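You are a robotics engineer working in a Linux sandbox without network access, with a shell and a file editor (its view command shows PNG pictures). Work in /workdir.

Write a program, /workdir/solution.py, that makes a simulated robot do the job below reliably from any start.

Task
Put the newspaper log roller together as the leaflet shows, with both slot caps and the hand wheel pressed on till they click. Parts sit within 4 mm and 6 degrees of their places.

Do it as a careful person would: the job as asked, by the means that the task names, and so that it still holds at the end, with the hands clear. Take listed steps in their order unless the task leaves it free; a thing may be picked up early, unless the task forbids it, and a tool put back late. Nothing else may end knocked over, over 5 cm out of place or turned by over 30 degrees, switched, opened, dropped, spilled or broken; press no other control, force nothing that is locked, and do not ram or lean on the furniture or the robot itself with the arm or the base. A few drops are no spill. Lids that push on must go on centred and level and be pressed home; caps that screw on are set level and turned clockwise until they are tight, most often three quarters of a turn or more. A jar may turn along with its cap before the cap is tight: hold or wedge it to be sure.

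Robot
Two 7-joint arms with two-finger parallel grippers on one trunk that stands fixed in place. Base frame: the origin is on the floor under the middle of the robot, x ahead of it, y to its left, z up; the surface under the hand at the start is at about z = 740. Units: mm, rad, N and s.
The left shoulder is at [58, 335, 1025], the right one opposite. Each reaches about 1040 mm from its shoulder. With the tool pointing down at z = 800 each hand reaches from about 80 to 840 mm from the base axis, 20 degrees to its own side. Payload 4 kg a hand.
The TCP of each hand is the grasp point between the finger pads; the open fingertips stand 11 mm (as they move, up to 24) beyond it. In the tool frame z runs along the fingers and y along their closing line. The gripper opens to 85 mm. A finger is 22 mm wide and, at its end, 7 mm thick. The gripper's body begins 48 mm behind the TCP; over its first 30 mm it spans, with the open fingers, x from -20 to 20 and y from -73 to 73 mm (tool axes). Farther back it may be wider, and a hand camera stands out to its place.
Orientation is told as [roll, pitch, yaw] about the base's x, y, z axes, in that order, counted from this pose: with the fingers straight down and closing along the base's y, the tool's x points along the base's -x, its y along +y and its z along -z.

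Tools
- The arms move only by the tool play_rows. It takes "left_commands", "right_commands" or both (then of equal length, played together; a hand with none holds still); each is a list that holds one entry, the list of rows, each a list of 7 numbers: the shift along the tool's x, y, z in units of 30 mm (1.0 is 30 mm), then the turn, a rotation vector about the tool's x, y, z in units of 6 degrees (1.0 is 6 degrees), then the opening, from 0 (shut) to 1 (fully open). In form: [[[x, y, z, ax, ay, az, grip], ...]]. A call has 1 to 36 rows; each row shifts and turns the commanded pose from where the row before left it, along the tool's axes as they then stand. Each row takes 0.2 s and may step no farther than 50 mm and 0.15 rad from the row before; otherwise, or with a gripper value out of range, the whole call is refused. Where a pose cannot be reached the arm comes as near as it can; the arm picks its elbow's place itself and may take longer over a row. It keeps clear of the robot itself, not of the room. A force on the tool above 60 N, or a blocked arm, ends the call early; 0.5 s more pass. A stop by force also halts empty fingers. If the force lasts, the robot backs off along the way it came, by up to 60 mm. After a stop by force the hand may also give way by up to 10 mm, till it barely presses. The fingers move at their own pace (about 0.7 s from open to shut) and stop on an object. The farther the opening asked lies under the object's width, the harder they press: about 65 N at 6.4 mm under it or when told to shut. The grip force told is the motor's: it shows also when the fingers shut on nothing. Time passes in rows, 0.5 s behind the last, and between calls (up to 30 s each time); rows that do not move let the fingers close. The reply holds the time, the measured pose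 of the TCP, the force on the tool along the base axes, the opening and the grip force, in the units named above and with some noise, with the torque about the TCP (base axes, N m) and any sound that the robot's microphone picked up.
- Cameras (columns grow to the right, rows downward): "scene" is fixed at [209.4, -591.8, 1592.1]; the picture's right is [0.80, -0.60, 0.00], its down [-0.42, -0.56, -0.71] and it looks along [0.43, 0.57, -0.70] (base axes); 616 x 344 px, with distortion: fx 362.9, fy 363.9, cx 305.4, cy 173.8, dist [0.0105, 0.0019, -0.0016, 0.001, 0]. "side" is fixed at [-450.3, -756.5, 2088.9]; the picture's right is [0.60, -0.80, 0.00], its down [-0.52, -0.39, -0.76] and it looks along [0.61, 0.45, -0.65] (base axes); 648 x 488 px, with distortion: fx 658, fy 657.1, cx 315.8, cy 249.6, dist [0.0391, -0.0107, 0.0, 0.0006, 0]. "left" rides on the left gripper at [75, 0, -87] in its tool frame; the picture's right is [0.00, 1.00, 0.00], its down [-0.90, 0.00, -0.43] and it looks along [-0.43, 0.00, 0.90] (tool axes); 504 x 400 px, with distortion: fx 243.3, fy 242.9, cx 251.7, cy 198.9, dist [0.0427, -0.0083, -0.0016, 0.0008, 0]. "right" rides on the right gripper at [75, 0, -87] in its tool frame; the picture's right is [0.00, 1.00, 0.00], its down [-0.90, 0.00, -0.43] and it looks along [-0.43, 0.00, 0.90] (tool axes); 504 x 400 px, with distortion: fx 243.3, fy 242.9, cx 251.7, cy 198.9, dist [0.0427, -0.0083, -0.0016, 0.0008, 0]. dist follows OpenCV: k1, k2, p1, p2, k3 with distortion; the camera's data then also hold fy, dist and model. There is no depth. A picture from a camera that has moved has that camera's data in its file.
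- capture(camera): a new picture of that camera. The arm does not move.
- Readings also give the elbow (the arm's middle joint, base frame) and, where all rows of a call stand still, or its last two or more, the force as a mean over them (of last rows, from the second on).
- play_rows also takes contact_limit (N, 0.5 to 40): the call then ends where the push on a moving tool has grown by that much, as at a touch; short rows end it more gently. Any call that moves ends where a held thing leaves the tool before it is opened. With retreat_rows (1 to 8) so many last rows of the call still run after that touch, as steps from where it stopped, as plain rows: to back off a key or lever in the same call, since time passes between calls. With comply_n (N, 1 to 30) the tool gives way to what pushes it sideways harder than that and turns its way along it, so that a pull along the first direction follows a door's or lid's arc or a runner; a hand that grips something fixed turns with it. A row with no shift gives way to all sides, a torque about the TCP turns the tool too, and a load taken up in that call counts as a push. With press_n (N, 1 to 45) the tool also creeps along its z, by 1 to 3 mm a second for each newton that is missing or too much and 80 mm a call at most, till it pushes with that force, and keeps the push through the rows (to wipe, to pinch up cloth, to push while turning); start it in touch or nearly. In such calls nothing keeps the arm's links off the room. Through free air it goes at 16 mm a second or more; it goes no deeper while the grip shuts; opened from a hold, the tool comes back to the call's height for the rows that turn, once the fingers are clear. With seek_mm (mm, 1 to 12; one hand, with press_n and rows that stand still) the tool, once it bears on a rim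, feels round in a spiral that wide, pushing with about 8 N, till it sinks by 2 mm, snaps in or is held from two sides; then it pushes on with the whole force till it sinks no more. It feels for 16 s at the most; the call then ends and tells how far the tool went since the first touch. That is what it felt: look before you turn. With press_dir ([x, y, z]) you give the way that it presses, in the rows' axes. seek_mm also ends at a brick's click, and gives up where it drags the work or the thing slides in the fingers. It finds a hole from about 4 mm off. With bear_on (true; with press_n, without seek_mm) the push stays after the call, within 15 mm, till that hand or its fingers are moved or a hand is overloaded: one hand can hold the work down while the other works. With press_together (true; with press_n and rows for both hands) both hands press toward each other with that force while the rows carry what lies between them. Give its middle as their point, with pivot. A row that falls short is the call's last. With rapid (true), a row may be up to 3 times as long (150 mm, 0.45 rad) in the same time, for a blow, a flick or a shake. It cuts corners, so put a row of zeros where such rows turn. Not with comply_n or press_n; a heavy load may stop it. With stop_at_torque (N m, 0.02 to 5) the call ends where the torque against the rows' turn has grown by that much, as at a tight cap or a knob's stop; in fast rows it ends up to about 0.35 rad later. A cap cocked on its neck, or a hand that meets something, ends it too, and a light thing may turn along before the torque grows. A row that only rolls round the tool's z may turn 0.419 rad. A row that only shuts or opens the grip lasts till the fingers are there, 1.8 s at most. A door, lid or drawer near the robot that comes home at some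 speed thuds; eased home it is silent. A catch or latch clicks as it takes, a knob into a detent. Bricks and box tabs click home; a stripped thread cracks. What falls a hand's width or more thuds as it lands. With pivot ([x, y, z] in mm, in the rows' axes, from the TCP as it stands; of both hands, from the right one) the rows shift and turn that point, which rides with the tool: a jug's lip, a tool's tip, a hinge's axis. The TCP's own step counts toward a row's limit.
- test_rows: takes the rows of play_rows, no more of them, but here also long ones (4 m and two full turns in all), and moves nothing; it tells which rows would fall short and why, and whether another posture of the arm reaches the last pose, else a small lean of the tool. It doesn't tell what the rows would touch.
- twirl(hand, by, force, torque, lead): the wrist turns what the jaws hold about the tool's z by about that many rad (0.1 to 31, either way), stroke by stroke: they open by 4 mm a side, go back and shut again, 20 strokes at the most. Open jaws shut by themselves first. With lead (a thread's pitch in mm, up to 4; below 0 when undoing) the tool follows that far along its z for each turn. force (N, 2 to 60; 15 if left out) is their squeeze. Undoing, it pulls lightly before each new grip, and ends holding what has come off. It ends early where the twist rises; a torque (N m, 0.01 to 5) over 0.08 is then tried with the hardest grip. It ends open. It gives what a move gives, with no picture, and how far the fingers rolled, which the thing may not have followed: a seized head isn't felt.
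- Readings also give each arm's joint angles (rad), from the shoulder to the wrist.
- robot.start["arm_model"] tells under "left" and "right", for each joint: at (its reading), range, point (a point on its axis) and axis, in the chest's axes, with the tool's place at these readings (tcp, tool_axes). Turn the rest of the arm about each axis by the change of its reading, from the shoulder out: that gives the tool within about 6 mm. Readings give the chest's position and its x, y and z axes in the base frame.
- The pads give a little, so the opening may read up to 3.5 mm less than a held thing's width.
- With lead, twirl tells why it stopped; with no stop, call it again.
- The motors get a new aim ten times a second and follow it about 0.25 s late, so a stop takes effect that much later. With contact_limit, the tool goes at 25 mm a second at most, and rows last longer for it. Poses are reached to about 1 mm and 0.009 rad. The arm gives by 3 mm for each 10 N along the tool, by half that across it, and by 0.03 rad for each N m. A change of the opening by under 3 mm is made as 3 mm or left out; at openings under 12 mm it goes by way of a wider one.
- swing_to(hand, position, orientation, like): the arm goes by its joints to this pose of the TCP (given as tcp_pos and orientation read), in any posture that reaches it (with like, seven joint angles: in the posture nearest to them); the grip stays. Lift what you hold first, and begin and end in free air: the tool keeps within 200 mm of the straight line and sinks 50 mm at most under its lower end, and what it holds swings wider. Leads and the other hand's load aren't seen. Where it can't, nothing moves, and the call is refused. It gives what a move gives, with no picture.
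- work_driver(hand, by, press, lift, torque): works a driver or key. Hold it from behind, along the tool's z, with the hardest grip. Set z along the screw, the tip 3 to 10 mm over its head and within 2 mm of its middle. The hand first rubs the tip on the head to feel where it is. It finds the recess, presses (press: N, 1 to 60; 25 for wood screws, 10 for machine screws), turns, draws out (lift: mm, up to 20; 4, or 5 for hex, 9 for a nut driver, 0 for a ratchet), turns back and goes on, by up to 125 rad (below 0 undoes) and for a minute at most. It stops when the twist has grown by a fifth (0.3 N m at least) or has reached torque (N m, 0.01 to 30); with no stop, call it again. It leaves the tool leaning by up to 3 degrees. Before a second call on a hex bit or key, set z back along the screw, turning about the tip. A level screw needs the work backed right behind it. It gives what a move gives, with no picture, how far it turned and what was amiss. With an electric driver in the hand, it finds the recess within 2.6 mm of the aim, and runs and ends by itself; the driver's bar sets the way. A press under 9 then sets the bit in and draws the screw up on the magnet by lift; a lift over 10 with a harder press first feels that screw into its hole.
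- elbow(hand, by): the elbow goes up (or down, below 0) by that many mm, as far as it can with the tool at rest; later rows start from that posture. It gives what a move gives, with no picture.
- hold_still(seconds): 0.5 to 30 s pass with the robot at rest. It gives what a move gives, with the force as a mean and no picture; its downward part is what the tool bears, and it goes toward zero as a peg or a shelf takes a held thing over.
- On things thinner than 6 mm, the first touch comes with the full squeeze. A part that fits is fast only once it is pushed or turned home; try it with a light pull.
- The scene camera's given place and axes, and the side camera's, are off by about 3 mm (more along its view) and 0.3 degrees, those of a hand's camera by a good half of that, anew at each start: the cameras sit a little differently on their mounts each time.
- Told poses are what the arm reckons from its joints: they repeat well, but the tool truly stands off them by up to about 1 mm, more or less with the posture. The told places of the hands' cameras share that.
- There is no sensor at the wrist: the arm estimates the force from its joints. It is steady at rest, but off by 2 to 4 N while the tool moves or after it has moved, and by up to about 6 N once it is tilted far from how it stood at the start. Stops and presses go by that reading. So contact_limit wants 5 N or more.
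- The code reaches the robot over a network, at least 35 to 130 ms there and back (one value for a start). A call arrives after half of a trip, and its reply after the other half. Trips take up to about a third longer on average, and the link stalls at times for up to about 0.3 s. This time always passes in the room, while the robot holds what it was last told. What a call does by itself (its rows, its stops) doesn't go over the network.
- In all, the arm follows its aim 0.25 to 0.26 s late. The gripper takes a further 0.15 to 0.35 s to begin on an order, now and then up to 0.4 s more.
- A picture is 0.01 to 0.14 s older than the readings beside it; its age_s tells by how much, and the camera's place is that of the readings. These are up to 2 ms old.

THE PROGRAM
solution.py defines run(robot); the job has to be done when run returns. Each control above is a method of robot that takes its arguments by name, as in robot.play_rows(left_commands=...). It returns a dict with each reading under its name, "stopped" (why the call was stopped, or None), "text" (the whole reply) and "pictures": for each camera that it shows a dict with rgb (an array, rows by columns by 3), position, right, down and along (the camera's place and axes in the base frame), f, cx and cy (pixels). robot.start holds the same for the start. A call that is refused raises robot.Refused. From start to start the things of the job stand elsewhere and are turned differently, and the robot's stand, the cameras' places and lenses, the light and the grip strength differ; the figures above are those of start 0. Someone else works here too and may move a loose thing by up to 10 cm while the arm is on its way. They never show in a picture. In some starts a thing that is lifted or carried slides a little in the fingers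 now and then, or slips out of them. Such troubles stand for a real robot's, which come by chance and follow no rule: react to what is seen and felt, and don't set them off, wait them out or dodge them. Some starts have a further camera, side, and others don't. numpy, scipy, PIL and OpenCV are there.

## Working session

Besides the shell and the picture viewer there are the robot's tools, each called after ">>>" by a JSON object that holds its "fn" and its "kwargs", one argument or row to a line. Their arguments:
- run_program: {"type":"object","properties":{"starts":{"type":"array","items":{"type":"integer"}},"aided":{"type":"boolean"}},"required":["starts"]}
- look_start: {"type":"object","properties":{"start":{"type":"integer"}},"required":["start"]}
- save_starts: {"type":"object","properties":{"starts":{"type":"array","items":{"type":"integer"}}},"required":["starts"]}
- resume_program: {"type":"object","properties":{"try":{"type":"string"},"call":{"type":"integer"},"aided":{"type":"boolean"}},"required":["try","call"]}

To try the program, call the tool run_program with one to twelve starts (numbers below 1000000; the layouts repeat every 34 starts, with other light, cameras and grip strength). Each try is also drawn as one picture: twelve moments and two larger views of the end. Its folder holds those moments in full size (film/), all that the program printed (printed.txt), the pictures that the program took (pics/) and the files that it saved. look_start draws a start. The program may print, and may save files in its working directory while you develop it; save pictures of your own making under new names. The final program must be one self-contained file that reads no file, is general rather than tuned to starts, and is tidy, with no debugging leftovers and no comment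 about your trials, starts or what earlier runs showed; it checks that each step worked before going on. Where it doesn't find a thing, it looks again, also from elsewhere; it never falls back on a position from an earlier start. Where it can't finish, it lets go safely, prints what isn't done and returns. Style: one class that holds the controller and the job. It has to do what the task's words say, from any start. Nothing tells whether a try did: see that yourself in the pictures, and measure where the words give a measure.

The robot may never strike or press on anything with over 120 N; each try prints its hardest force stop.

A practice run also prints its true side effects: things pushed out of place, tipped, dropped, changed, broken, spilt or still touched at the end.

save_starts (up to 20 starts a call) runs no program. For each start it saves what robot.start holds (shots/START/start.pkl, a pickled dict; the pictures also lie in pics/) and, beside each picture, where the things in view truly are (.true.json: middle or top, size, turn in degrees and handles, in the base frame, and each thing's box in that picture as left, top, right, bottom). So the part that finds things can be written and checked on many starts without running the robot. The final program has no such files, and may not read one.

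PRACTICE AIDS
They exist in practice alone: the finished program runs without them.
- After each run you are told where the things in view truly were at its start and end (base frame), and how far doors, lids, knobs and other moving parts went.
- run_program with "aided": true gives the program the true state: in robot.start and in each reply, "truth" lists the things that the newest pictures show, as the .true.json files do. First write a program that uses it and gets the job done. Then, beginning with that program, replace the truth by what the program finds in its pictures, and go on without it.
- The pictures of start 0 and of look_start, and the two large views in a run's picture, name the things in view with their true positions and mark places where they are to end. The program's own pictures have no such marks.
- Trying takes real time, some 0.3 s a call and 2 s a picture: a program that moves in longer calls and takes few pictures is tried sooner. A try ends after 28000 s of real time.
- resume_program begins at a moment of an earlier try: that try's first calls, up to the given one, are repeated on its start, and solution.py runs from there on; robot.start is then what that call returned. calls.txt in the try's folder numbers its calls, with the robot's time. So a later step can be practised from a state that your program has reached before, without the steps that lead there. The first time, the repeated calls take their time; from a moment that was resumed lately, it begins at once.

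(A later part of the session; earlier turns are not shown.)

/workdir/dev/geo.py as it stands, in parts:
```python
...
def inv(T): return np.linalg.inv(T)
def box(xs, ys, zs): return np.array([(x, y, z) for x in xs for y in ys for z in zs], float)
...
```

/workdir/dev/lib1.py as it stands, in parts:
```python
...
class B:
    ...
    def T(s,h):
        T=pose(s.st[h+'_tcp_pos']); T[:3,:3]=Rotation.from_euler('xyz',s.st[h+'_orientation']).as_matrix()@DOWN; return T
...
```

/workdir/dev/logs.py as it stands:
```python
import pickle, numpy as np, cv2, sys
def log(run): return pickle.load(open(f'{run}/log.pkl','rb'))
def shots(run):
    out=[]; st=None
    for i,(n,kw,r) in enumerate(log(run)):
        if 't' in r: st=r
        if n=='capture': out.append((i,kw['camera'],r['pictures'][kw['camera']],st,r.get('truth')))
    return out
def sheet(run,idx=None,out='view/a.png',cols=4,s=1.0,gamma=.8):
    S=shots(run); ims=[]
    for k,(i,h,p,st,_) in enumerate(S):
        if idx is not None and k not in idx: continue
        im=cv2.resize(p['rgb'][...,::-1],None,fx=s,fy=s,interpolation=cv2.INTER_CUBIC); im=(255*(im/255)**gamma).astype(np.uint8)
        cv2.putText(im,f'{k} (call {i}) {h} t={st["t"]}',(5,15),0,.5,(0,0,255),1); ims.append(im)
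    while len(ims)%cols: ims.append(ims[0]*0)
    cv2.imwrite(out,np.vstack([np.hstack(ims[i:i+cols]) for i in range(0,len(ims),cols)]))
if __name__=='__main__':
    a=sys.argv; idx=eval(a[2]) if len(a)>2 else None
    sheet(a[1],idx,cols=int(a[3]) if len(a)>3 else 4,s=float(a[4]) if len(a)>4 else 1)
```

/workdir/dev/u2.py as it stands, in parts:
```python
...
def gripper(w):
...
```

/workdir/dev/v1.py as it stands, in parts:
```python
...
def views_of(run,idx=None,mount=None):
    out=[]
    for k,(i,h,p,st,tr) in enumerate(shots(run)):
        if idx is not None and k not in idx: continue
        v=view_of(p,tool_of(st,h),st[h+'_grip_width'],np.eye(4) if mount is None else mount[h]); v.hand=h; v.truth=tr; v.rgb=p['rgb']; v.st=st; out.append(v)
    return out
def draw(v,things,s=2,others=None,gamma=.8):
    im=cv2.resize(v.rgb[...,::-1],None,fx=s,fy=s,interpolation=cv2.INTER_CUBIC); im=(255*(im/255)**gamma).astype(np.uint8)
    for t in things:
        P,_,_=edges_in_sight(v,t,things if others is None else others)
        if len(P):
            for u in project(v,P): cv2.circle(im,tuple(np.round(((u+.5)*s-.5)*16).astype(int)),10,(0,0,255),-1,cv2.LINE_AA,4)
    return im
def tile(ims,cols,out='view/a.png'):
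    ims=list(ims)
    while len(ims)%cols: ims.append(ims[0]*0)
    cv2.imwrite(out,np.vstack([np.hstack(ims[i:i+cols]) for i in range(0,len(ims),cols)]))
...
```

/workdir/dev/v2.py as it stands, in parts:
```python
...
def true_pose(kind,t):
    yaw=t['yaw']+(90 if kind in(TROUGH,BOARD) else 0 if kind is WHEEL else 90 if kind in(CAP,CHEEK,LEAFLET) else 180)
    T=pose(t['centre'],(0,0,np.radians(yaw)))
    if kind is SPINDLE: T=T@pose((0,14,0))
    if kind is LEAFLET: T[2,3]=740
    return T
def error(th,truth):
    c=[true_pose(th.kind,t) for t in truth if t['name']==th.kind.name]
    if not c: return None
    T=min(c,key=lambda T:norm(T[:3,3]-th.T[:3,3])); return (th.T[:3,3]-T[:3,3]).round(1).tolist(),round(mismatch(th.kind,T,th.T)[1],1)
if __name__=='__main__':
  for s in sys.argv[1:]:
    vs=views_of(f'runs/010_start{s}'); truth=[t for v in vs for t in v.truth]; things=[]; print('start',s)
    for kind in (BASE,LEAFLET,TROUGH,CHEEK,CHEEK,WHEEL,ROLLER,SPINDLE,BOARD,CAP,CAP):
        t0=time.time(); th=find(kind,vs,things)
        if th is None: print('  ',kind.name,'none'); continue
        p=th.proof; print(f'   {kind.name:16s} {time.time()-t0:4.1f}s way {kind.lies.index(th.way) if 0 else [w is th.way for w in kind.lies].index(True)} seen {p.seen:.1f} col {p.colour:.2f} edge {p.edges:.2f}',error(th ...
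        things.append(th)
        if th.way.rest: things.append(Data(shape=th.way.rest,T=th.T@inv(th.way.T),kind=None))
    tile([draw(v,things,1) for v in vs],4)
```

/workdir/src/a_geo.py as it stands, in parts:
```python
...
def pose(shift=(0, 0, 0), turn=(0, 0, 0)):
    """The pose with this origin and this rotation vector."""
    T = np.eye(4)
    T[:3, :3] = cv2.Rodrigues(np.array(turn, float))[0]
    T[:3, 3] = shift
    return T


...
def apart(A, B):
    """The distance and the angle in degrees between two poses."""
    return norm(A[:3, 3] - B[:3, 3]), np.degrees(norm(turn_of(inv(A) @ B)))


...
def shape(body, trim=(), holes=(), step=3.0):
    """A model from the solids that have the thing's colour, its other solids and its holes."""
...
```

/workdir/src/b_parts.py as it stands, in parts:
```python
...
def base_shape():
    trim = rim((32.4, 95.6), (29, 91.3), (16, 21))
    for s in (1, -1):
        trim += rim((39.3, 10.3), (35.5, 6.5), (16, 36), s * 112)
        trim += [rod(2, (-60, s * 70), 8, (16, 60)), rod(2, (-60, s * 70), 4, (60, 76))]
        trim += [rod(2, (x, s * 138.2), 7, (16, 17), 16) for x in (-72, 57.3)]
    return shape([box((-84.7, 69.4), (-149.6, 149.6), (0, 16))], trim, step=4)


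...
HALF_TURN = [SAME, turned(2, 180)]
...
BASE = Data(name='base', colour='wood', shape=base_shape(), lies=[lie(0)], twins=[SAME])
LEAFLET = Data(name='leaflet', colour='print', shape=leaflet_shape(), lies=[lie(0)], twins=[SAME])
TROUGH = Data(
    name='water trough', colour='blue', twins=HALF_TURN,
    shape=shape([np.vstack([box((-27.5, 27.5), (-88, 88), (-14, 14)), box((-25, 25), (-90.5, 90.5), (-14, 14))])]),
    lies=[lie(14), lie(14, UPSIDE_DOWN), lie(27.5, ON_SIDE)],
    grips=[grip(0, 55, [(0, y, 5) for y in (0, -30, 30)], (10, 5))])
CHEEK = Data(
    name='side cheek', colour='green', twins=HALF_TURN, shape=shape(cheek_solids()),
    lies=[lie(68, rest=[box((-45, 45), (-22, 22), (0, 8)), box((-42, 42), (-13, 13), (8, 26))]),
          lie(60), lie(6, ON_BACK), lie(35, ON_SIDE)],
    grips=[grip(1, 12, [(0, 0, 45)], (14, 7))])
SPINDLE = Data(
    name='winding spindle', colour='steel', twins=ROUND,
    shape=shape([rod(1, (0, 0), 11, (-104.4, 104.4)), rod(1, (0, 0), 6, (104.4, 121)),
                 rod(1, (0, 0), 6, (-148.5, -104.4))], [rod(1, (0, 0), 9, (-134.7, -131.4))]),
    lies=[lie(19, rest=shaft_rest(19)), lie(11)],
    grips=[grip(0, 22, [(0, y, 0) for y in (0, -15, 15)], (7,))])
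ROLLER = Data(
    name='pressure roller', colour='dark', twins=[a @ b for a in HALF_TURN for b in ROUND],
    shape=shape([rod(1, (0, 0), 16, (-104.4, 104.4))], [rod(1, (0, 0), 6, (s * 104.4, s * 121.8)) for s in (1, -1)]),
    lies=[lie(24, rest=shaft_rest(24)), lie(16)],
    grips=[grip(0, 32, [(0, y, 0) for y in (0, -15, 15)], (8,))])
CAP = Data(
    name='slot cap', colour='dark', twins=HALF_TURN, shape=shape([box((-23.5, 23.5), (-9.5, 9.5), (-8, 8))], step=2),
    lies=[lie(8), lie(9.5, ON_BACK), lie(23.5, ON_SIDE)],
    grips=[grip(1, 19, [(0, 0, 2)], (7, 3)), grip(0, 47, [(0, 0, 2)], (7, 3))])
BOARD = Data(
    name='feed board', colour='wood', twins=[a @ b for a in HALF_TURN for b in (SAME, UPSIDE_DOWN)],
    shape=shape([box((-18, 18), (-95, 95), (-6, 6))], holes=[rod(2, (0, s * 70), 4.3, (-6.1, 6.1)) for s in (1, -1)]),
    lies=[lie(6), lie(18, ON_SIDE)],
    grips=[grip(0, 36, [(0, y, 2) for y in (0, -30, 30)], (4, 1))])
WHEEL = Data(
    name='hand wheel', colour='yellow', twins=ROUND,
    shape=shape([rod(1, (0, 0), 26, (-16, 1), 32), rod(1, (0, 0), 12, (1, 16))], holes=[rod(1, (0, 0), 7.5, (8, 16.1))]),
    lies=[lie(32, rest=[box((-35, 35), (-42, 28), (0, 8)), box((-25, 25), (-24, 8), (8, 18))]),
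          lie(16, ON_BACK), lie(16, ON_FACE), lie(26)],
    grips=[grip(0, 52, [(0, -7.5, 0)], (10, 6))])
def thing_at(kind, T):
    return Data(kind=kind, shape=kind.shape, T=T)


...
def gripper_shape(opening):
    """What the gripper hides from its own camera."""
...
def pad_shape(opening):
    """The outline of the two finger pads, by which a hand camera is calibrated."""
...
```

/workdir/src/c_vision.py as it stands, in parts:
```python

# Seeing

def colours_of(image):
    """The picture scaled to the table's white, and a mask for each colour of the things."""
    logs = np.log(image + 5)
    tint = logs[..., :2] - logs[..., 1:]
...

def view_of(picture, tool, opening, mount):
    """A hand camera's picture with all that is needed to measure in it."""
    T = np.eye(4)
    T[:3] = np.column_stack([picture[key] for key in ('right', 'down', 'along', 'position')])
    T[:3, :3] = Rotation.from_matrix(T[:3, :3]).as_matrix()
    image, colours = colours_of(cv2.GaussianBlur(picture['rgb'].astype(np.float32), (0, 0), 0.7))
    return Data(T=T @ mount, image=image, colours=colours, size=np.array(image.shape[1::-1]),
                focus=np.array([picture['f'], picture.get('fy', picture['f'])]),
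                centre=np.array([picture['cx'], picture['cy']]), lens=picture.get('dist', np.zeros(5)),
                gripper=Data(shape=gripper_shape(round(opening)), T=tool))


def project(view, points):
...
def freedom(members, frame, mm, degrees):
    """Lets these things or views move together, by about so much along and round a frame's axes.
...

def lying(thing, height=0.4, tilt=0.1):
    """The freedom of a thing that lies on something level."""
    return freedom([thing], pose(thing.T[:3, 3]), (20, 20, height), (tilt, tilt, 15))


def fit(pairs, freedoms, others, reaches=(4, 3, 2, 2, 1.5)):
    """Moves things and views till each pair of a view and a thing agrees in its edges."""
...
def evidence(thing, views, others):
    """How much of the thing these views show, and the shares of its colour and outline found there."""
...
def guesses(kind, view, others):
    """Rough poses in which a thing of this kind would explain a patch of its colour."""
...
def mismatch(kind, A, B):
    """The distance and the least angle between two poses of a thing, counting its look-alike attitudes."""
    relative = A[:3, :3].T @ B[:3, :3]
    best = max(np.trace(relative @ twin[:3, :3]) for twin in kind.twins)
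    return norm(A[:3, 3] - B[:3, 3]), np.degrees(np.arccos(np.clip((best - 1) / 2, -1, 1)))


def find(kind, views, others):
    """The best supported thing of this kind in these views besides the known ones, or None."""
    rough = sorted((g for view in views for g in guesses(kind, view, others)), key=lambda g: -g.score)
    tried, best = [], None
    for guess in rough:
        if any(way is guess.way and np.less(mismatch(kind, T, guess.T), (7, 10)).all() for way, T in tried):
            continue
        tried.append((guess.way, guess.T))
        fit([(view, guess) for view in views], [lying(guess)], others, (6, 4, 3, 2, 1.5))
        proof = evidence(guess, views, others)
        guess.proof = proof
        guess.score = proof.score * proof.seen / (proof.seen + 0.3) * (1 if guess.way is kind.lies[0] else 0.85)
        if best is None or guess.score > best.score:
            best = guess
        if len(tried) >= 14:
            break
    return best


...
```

```bash
cd /workdir; python3 - <<'E'
s=open('src/b_parts.py').read()
s=s.replace("box((-84.7, 69.4), (-149.6, 149.6), (0, 16))","box((-84.9, 69.7), (-149.9, 149.9), (0, 16))")
open('src/b_parts.py','w').write(s)
s=open('src/c_vision.py').read()
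a=s.index('def find(kind')
s=s[:a]+'''def best_of(rough, views, others, tries=12):
    """Fits the most likely of these rough poses and returns the one with the best evidence, or None."""
    tried, best = [], None
    for guess in sorted(rough, key=lambda g: -g.score):
        kind = guess.kind
        if any(way is guess.way and np.less(mismatch(kind, T, guess.T), (7, 10)).all() for way, T in tried):
            continue
        tried.append((guess.way, guess.T))
        fit([(view, guess) for view in views], [lying(guess)], others, (6, 4, 3, 2, 1.5))
        guess.proof = proof = evidence(guess, views, others)
        guess.score = proof.score * proof.seen / (proof.seen + 0.2) * (1 if guess.way is kind.lies[0] else 0.85)
        if best is None or guess.score > best.score:
            best = guess
        if len(tried) == tries or best.score > 0.78:
            break
    return best


def find(kind, views, others, hints=()):
    """A thing of this kind that these views show besides the known ones, or None."""
    best = best_of(hints, views, others)
    if best is None or best.score < SURE:
        best = best_of([g for view in views for g in guesses(kind, view, others)], views, others)
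    return best if best is not None and best.score > LIKELY else None


def calibrate(views, base):
    """Corrects these views for how each hand's camera sits on its mount, and returns the corrections."""
    own = {hand: [view for view in views if view.hand == hand] for hand in HANDS}
    bare = {hand: [Data(**{**vars(view), 'gripper': None}) for view in own[hand]] for hand in HANDS}
    told = {hand: bare[hand][0].T for hand in HANDS}
    pairs = [(view, base) for view in views]
    pads = [(copy, Data(shape=pad_shape(view.opening), T=view.gripper.T))
            for hand in HANDS for view, copy in zip(own[hand], bare[hand])]
    for stage, reaches in ((pairs, (5, 4, 3, 2)), (pairs + pads, (6, 5, 4, 3, 2, 2, 1.5))):
        freedoms = [freedom(own[hand] + bare[hand], None, (1, 1, 2), 0.17) for hand in HANDS]
        freedoms += [lying(base, 0.1, 0.02)] + [freedom([view], None, 0.4, 0.03) for view in views]
        fit(stage, freedoms, [], reaches)
    return {hand: inv(told[hand]) @ bare[hand][0].T for hand in HANDS}

'''
s=s.replace("# Seeing\n","# Seeing\n\nLIKELY, SURE = 0.3, 0.45\n\n")
s=s.replace("def view_of(picture, tool, opening, mount):","def view_of(picture, hand, tool, opening, mount):")
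s=s.replace("gripper=Data(shape=gripper_shape(round(opening)), T=tool))","hand=hand, opening=opening, gripper=Data(shape=gripper_shape(round(opening)), T=tool))")
open('src/c_vision.py','w').write(s)
s=open('dev/v1.py').read().replace("view_of(p,tool_of","view_of(p,h,tool_of"); open('dev/v1.py','w').write(s)
s=open('dev/v2.py').read()
s=s[:s.index("if __name__")]+'''if __name__=='__main__':
  np.set_printoptions(suppress=True,precision=2,linewidth=200)
  for s in sys.argv[1:]:
    vs=views_of(f'runs/010_start{s}'); truth=[t for v in vs for t in v.truth]; t0=time.time()
    base=find(BASE,vs[2:4],[]); m=calibrate(vs,base); things=[base]; print('start',s,base.T[:3,3],m['left'][:3,3],m['right'][:3,3],round(time.time()-t0,1))
    for kind in (LEAFLET,TROUGH,CHEEK,CHEEK,WHEEL,ROLLER,SPINDLE,BOARD,CAP,CAP):
        t0=time.time(); hints=[]
        if kind is SPINDLE: hints=[Data(kind=kind,shape=kind.shape,way=kind.lies[0],score=1,T=th.T@pose((x,0,-5))@tw) for x in(-56,56) for tw in HALF_TURN]
        th=find(kind,vs,things,hints)
        if th is None: print('  ',kind.name,'none'); continue
        p=th.proof; e=error(th,truth)
        if e is None or max(map(abs,e[0]))>1.5 or e[1]>1.2 or th.score<.6 or time.time()-t0>5: print(f'   {kind.name:16s} {time.time()-t0:4.1f}s way {[w is th.way for w in kind.lies].index(True)} seen {p.seen:.1f} col {p.colour:.2f} edge {p.edges:.2f}',e and (e[0],float(e[1])))
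        things.append(th)
        if th.way.rest: things.append(Data(shape=th.way.rest,T=th.T@inv(th.way.T),kind=None))
    tile([draw(v,things,1) for v in vs],4)
'''
open('dev/v2.py','w').write(s)
E
export OMP_NUM_THREADS=1 OPENBLAS_NUM_THREADS=1; python3 dev/v2.py 0 1 2 4 5 13 > /tmp/o1 2>&1 & python3 dev/v2.py 15 17 25 27 28 30 > /tmp/o2 2>&1; wait; cat /tmp/o1 /tmp/o2
```

```text
start 0 [642.02   0.55 741.28] [0.14 0.93 1.13] [0.84 1.29 2.67] 1.6
   leaflet           7.6s way 0 seen 3.7 col 0.85 edge 0.57 ([2.7, -0.4, -0.2], 2.2)
   water trough      2.1s way 0 seen 4.6 col 0.98 edge 0.40 ([0.6, -0.9, -0.7], 2.4)
   side cheek        1.4s way 0 seen 2.3 col 0.95 edge 0.69 ([2.4, -0.6, -0.2], 0.1)
   side cheek        1.2s way 0 seen 3.7 col 0.81 edge 0.70 ([2.4, -0.1, -0.3], 0.5)
   hand wheel        0.7s way 0 seen 3.0 col 1.00 edge 0.86 ([2.5, 0.8, -0.1], 0.4)
   pressure roller   3.2s way 0 seen 4.5 col 0.92 edge 0.88 ([2.7, 1.3, -0.7], 0.2)
   winding spindle  29.3s way 0 seen 4.8 col 0.76 edge 0.55 ([2.2, 0.8, -0.0], 0.2)
   feed board        0.5s way 0 seen 2.9 col 0.97 edge 0.97 ([1.7, -0.2, -0.4], 0.3)
   slot cap          1.3s way 1 seen 6.7 col 0.97 edge 0.80 ([2.3, 0.9, 0.4], 90.0)
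   slot cap          1.2s way 0 seen 5.6 col 0.96 edge 0.65 ([2.2, -0.1, -0.3], 3.4)
start 1 [640.28  -0.27 741.13] [-1.12 -0.87  0.26] [-0.88  0.2   3.21] 1.9
   leaflet           6.9s way 0 seen 4.0 col 0.96 edge 0.67 ([-0.9, 0.1, -0.1], 0.5)
   water trough      2.0s way 0 seen 4.7 col 0.98 edge 0.45 ([0.8, 0.3, -0.4], 1.7)
   side cheek        1.1s way 0 seen 3.2 col 0.84 edge 0.71 ([-0.0, -0.7, -0.5], 0.1)
   winding spindle   0.6s way 0 seen 5.0 col 0.78 edge 0.61 ([0.9, -0.5, -0.4], 0.2)
start 2 [640.57 -99.74 741.27] [ 0.24  0.86 -0.92] [ 0.1  -0.22  3.69] 2.5
   leaflet           6.6s way 0 seen 2.7 col 0.93 edge 0.78 ([-0.7, 0.2, -0.1], 0.4)
   water trough      1.8s way 0 seen 4.9 col 0.99 edge 0.72 ([2.7, -0.2, -0.4], 0.6)
   side cheek        1.3s way 0 seen 4.9 col 0.86 edge 0.73 ([2.0, -1.3, -0.2], 1.2)
   winding spindle  14.8s way 0 seen 4.0 col 0.72 edge 0.46 ([37.4, 4.7, 0.0], 178.9)
   feed board        0.7s way 0 seen 1.6 col 0.96 edge 0.94 ([1.9, 0.4, -0.3], 0.1)
   slot cap          1.0s way 0 seen 4.9 col 0.95 edge 0.79 ([2.7, -2.3, -0.2], 0.3)
start 4 [641.48   0.34 740.89] [-1.3   0.21 -0.96] [-1.27  1.17  1.87] 1.1
   leaflet           8.2s way 0 seen 4.4 col 0.91 edge 0.52 ([-2.6, 1.9, -0.0], 1.6)
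   water trough      2.3s way 0 seen 5.5 col 0.99 edge 0.44 ([0.7, 0.2, -0.6], 2.1)
   side cheek        1.3s way 0 seen 3.7 col 0.88 edge 0.78 ([1.6, 0.1, -0.3], 0.8)
   side cheek        1.3s way 0 seen 4.2 col 0.86 edge 0.71 ([1.7, 0.1, -0.5], 0.2)
   hand wheel        0.6s way 0 seen 3.0 col 1.00 edge 0.87 ([2.2, -0.2, 0.0], 0.8)
   pressure roller   1.4s way 0 seen 4.3 col 0.93 edge 0.93 ([1.7, -0.4, -0.7], 0.1)
   winding spindle   0.4s way 0 seen 4.7 col 0.78 edge 0.67 ([1.7, -0.3, -1.0], 0.1)
   feed board        1.1s way 0 seen 4.8 col 1.00 edge 0.94 ([1.8, 0.7, -0.9], 0.3)
   slot cap          0.5s way 0 seen 2.9 col 0.97 edge 0.90 ([2.0, -1.2, -0.1], 1.3)
start 5 [690.19  49.51 739.97] [-0.9   0.82 -2.61] [-0.16  0.76  0.7 ] 2.5
   leaflet           7.3s way 0 seen 2.9 col 0.89 edge 0.69 ([0.0, -1.4, -0.2], 1.1)
   water trough      2.4s way 0 seen 4.6 col 0.98 edge 0.49 ([0.9, -1.4, -0.3], 2.5)
   side cheek        1.8s way 1 seen 4.4 col 0.92 edge 0.71 ([0.7, -0.2, -7.7], 1.1)
   side cheek        1.8s way 0 seen 4.9 col 0.83 edge 0.50 ([1.2, -3.4, 0.1], 3.2)
   winding spindle  21.7s way 0 seen 6.1 col 0.67 edge 0.50 ([-6.0, 1.4, -0.4], 0.3)
start 13 [689.26 -49.44 741.25] [ 0.11 -1.86 -0.58] [ 0.17 -2.34  1.18] 1.9
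   leaflet           6.8s way 0 seen 3.0 col 0.90 edge 0.76 ([0.1, -0.2, 0.0], 0.8)
   side cheek        1.2s way 0 seen 4.4 col 0.85 edge 0.48 ([-2.3, -3.0, 0.1], 2.4)
   winding spindle  30.1s way 0 seen 4.3 col 0.68 edge 0.50 ([30.0, -7.6, -0.2], 179.8)
start 15 [690.21  50.07 740.84] [ 1.51  0.57 -1.74] [2.25 1.31 2.45] 2.8
   leaflet           6.9s way 0 seen 2.8 col 0.92 edge 0.75 ([-0.2, -0.0, -0.0], 0.9)
   water trough      1.4s way 0 seen 2.8 col 0.97 edge 0.63 ([2.4, -0.6, -0.1], 4.0)
   side cheek none
   side cheek none
   winding spindle none
start 17 [639.43  -0.94 740.9 ] [-1.24 -1.15  1.27] [-1.34 -0.21  1.74] 1.1
   leaflet           7.2s way 0 seen 3.3 col 0.92 edge 0.60 ([-6.8, 0.9, -0.1], 0.2)
   water trough      2.3s way 0 seen 5.6 col 0.98 edge 0.52 ([-2.7, -1.2, -0.3], 2.3)
   side cheek        0.9s way 0 seen 3.0 col 0.84 edge 0.66 ([0.2, 1.9, -0.1], 0.5)
   side cheek        0.9s way 0 seen 2.3 col 0.80 edge 0.70 ([0.1, 0.9, -0.0], 0.1)
   winding spindle  22.8s way 0 seen 5.3 col 0.72 edge 0.51 ([2.2, 1.8, 0.0], 1.0)
   feed board        1.6s way 0 seen 3.2 col 0.95 edge 0.58 ([-1.6, -1.0, -0.6], 0.8)
   slot cap          1.4s way 0 seen 4.7 col 0.95 edge 0.61 ([-0.5, -1.5, -0.2], 4.1)
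   slot cap          1.2s way 0 seen 4.8 col 0.92 edge 0.63 ([-5.1, -1.5, -0.0], 0.2)
start 25 [ 639.32 -100.61  740.71] [ 0.1  -1.26 -1.54] [ 0.56 -0.95  5.08] 2.2
   leaflet           7.0s way 0 seen 2.7 col 0.67 edge 0.52 ([4.3, -2.9, 0.1], 2.5)
   side cheek        1.0s way 0 seen 4.1 col 0.82 edge 0.74 ([-0.2, -1.5, -0.0], 1.4)
   hand wheel        0.6s way 0 seen 2.0 col 0.98 edge 0.83 ([-0.6, 0.5, 0.0], 2.1)
   winding spindle   0.4s way 0 seen 3.9 col 0.78 edge 0.77 ([-0.5, -1.4, -0.8], 0.1)
start 27 [689.98 100.73 739.65] [ 1.22 -1.2   0.15] [-0.82 -0.75 -1.22] 2.4
   leaflet           6.0s way 0 seen 2.7 col 0.89 edge 0.60 ([-0.8, -0.5, -0.2], 0.4)
   pressure roller   1.9s way 0 seen 6.4 col 0.97 edge 0.96 ([-0.0, 0.7, -1.6], 0.0)
   winding spindle   0.7s way 0 seen 6.3 col 0.72 edge 0.68 ([0.1, 0.8, -1.3], 0.1)
start 28 [689.33 -99.58 739.21] [0.96 0.62 1.02] [-1.59 -0.02 -1.47] 2.3
   leaflet           6.4s way 0 seen 2.7 col 0.92 edge 0.67 ([-0.8, 0.1, -0.2], 0.5)
   water trough      3.1s way 0 seen 6.1 col 0.98 edge 0.59 ([-0.4, 0.1, -1.7], 0.8)
   side cheek        1.6s way 0 seen 5.8 col 0.95 edge 0.63 ([-0.9, 2.1, -0.4], 2.8)
   winding spindle   0.4s way 0 seen 3.6 col 0.76 edge 0.71 ([0.2, -0.4, -1.4], 0.2)
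   slot cap          0.7s way 0 seen 3.7 col 0.98 edge 0.76 ([-2.2, 0.1, -0.2], 3.1)
start 30 [639.6   50.86 739.51] [1.69 0.37 1.11] [-1.98  0.14 -2.59] 1.7
   leaflet           6.7s way 0 seen 3.2 col 0.95 edge 0.67 ([-2.2, 1.2, -0.2], 0.4)
   water trough      1.9s way 0 seen 3.7 col 0.98 edge 0.54 ([1.3, 3.1, -0.0], 1.1)
   side cheek        1.1s way 0 seen 3.9 col 0.84 edge 0.67 ([0.6, 0.4, -0.3], 1.1)
   pressure roller   1.8s way 0 seen 6.0 col 0.96 edge 0.92 ([0.3, 0.2, -1.7], 0.3)
   winding spindle none
   slot cap          1.4s way 0 seen 6.3 col 0.98 edge 0.80 ([0.6, -0.3, -0.6], 2.1)
```

```bash
cd /workdir
sed -i 's/def lying(thing, height=0.4, tilt=0.1):/def lying(thing, height=0.0, tilt=0.0):/; s/lying(base, 0.1, 0.02)/lying(base)/' src/c_vision.py
cat > dev/v5.py <<'E'
from v2 import *
def crop(v,things,c,half=70,s=3):
    im=draw(v,things,s); u=(project(v,np.array([c],float))[0]*s).astype(int); im=cv2.copyMakeBorder(im,900,900,900,900,0); x,y=np.clip(u+900,half*s,None)
    o=im[y-half*s:y+half*s,x-half*s:x+half*s]
    return o if o.shape[:2]==(2*half*s,)*2 else np.zeros((2*half*s,2*half*s,3),np.uint8)
if __name__=='__main__':
    ims=[]
    for s,kind,idx in((0,TROUGH,(3,5,7,8)),(15,CHEEK,(5,6,7,8)),(30,SPINDLE,(0,1,3,4))):
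        vs=views_of(f'runs/010_start{s}'); truth=[t for v in vs for t in v.truth]; base=find(BASE,vs[2:4],[]); calibrate(vs,base)
        ths=list({tuple(t['centre']):thing_at(kind,true_pose(kind,t)) for t in truth if t['name']==kind.name}.values())
        for th in ths:
            T=th.T.copy(); fit([(v,th) for v in vs],[lying(th)],ths); print(kind.name,apart(T,th.T),evidence(th,vs,ths)); print([round(evidence(th,[v],ths).edges,2) for v in vs])
        ims+=[crop(vs[i],ths,ths[0].T[:3,3],80) for i in idx]
    tile(ims,4)
E
python3 dev/v5.py
```

```text
water trough (np.float64(0.6124532169110734), np.float64(0.30679191113985693)) namespace(seen=4.78, colour=np.float64(0.9790794979079498), edges=np.float64(0.4323270764178), score=np.float64(0.42328257691115145))
[0.0, 0.0, np.float64(0.93), np.float64(0.77), 0.0, np.float64(0.12), np.float64(0.36), np.float64(0.66), np.float64(0.57), np.float64(0.09)]
side cheek (np.float64(0.6387322745029166), np.float64(0.36743650477648976)) namespace(seen=1.8533333333333333, colour=np.float64(0.8453237410071942), edges=np.float64(0.8212089598967742), score=np.float64(0.6941874301285681))
[0.0, 0.0, 0.0, 0.0, 0.0, np.float64(0.69), np.float64(0.83), np.float64(0.88), 0.0, 0.0]
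side cheek (np.float64(0.5877316272826024), np.float64(0.11001167381359221)) namespace(seen=2.8666666666666667, colour=np.float64(0.8860465116279069), edges=np.float64(0.6805504042792697), score=np.float64(0.6029993116986088))
[0.0, 0.0, 0.0, 0.0, 0.0, np.float64(0.69), np.float64(0.72), np.float64(0.72), np.float64(0.32), np.float64(0.77)]
winding spindle (np.float64(0.6791953500280555), np.float64(0.1689085479600659)) namespace(seen=5.633333333333334, colour=np.float64(0.6757396449704142), edges=np.float64(0.4826081862299993), score=np.float64(0.32611748442287525))
[np.float64(0.42), np.float64(0.55), np.float64(0.38), np.float64(0.46), np.float64(0.6), 0.0, 0.0, np.float64(0.57), np.float64(0.42), 0.0]
```

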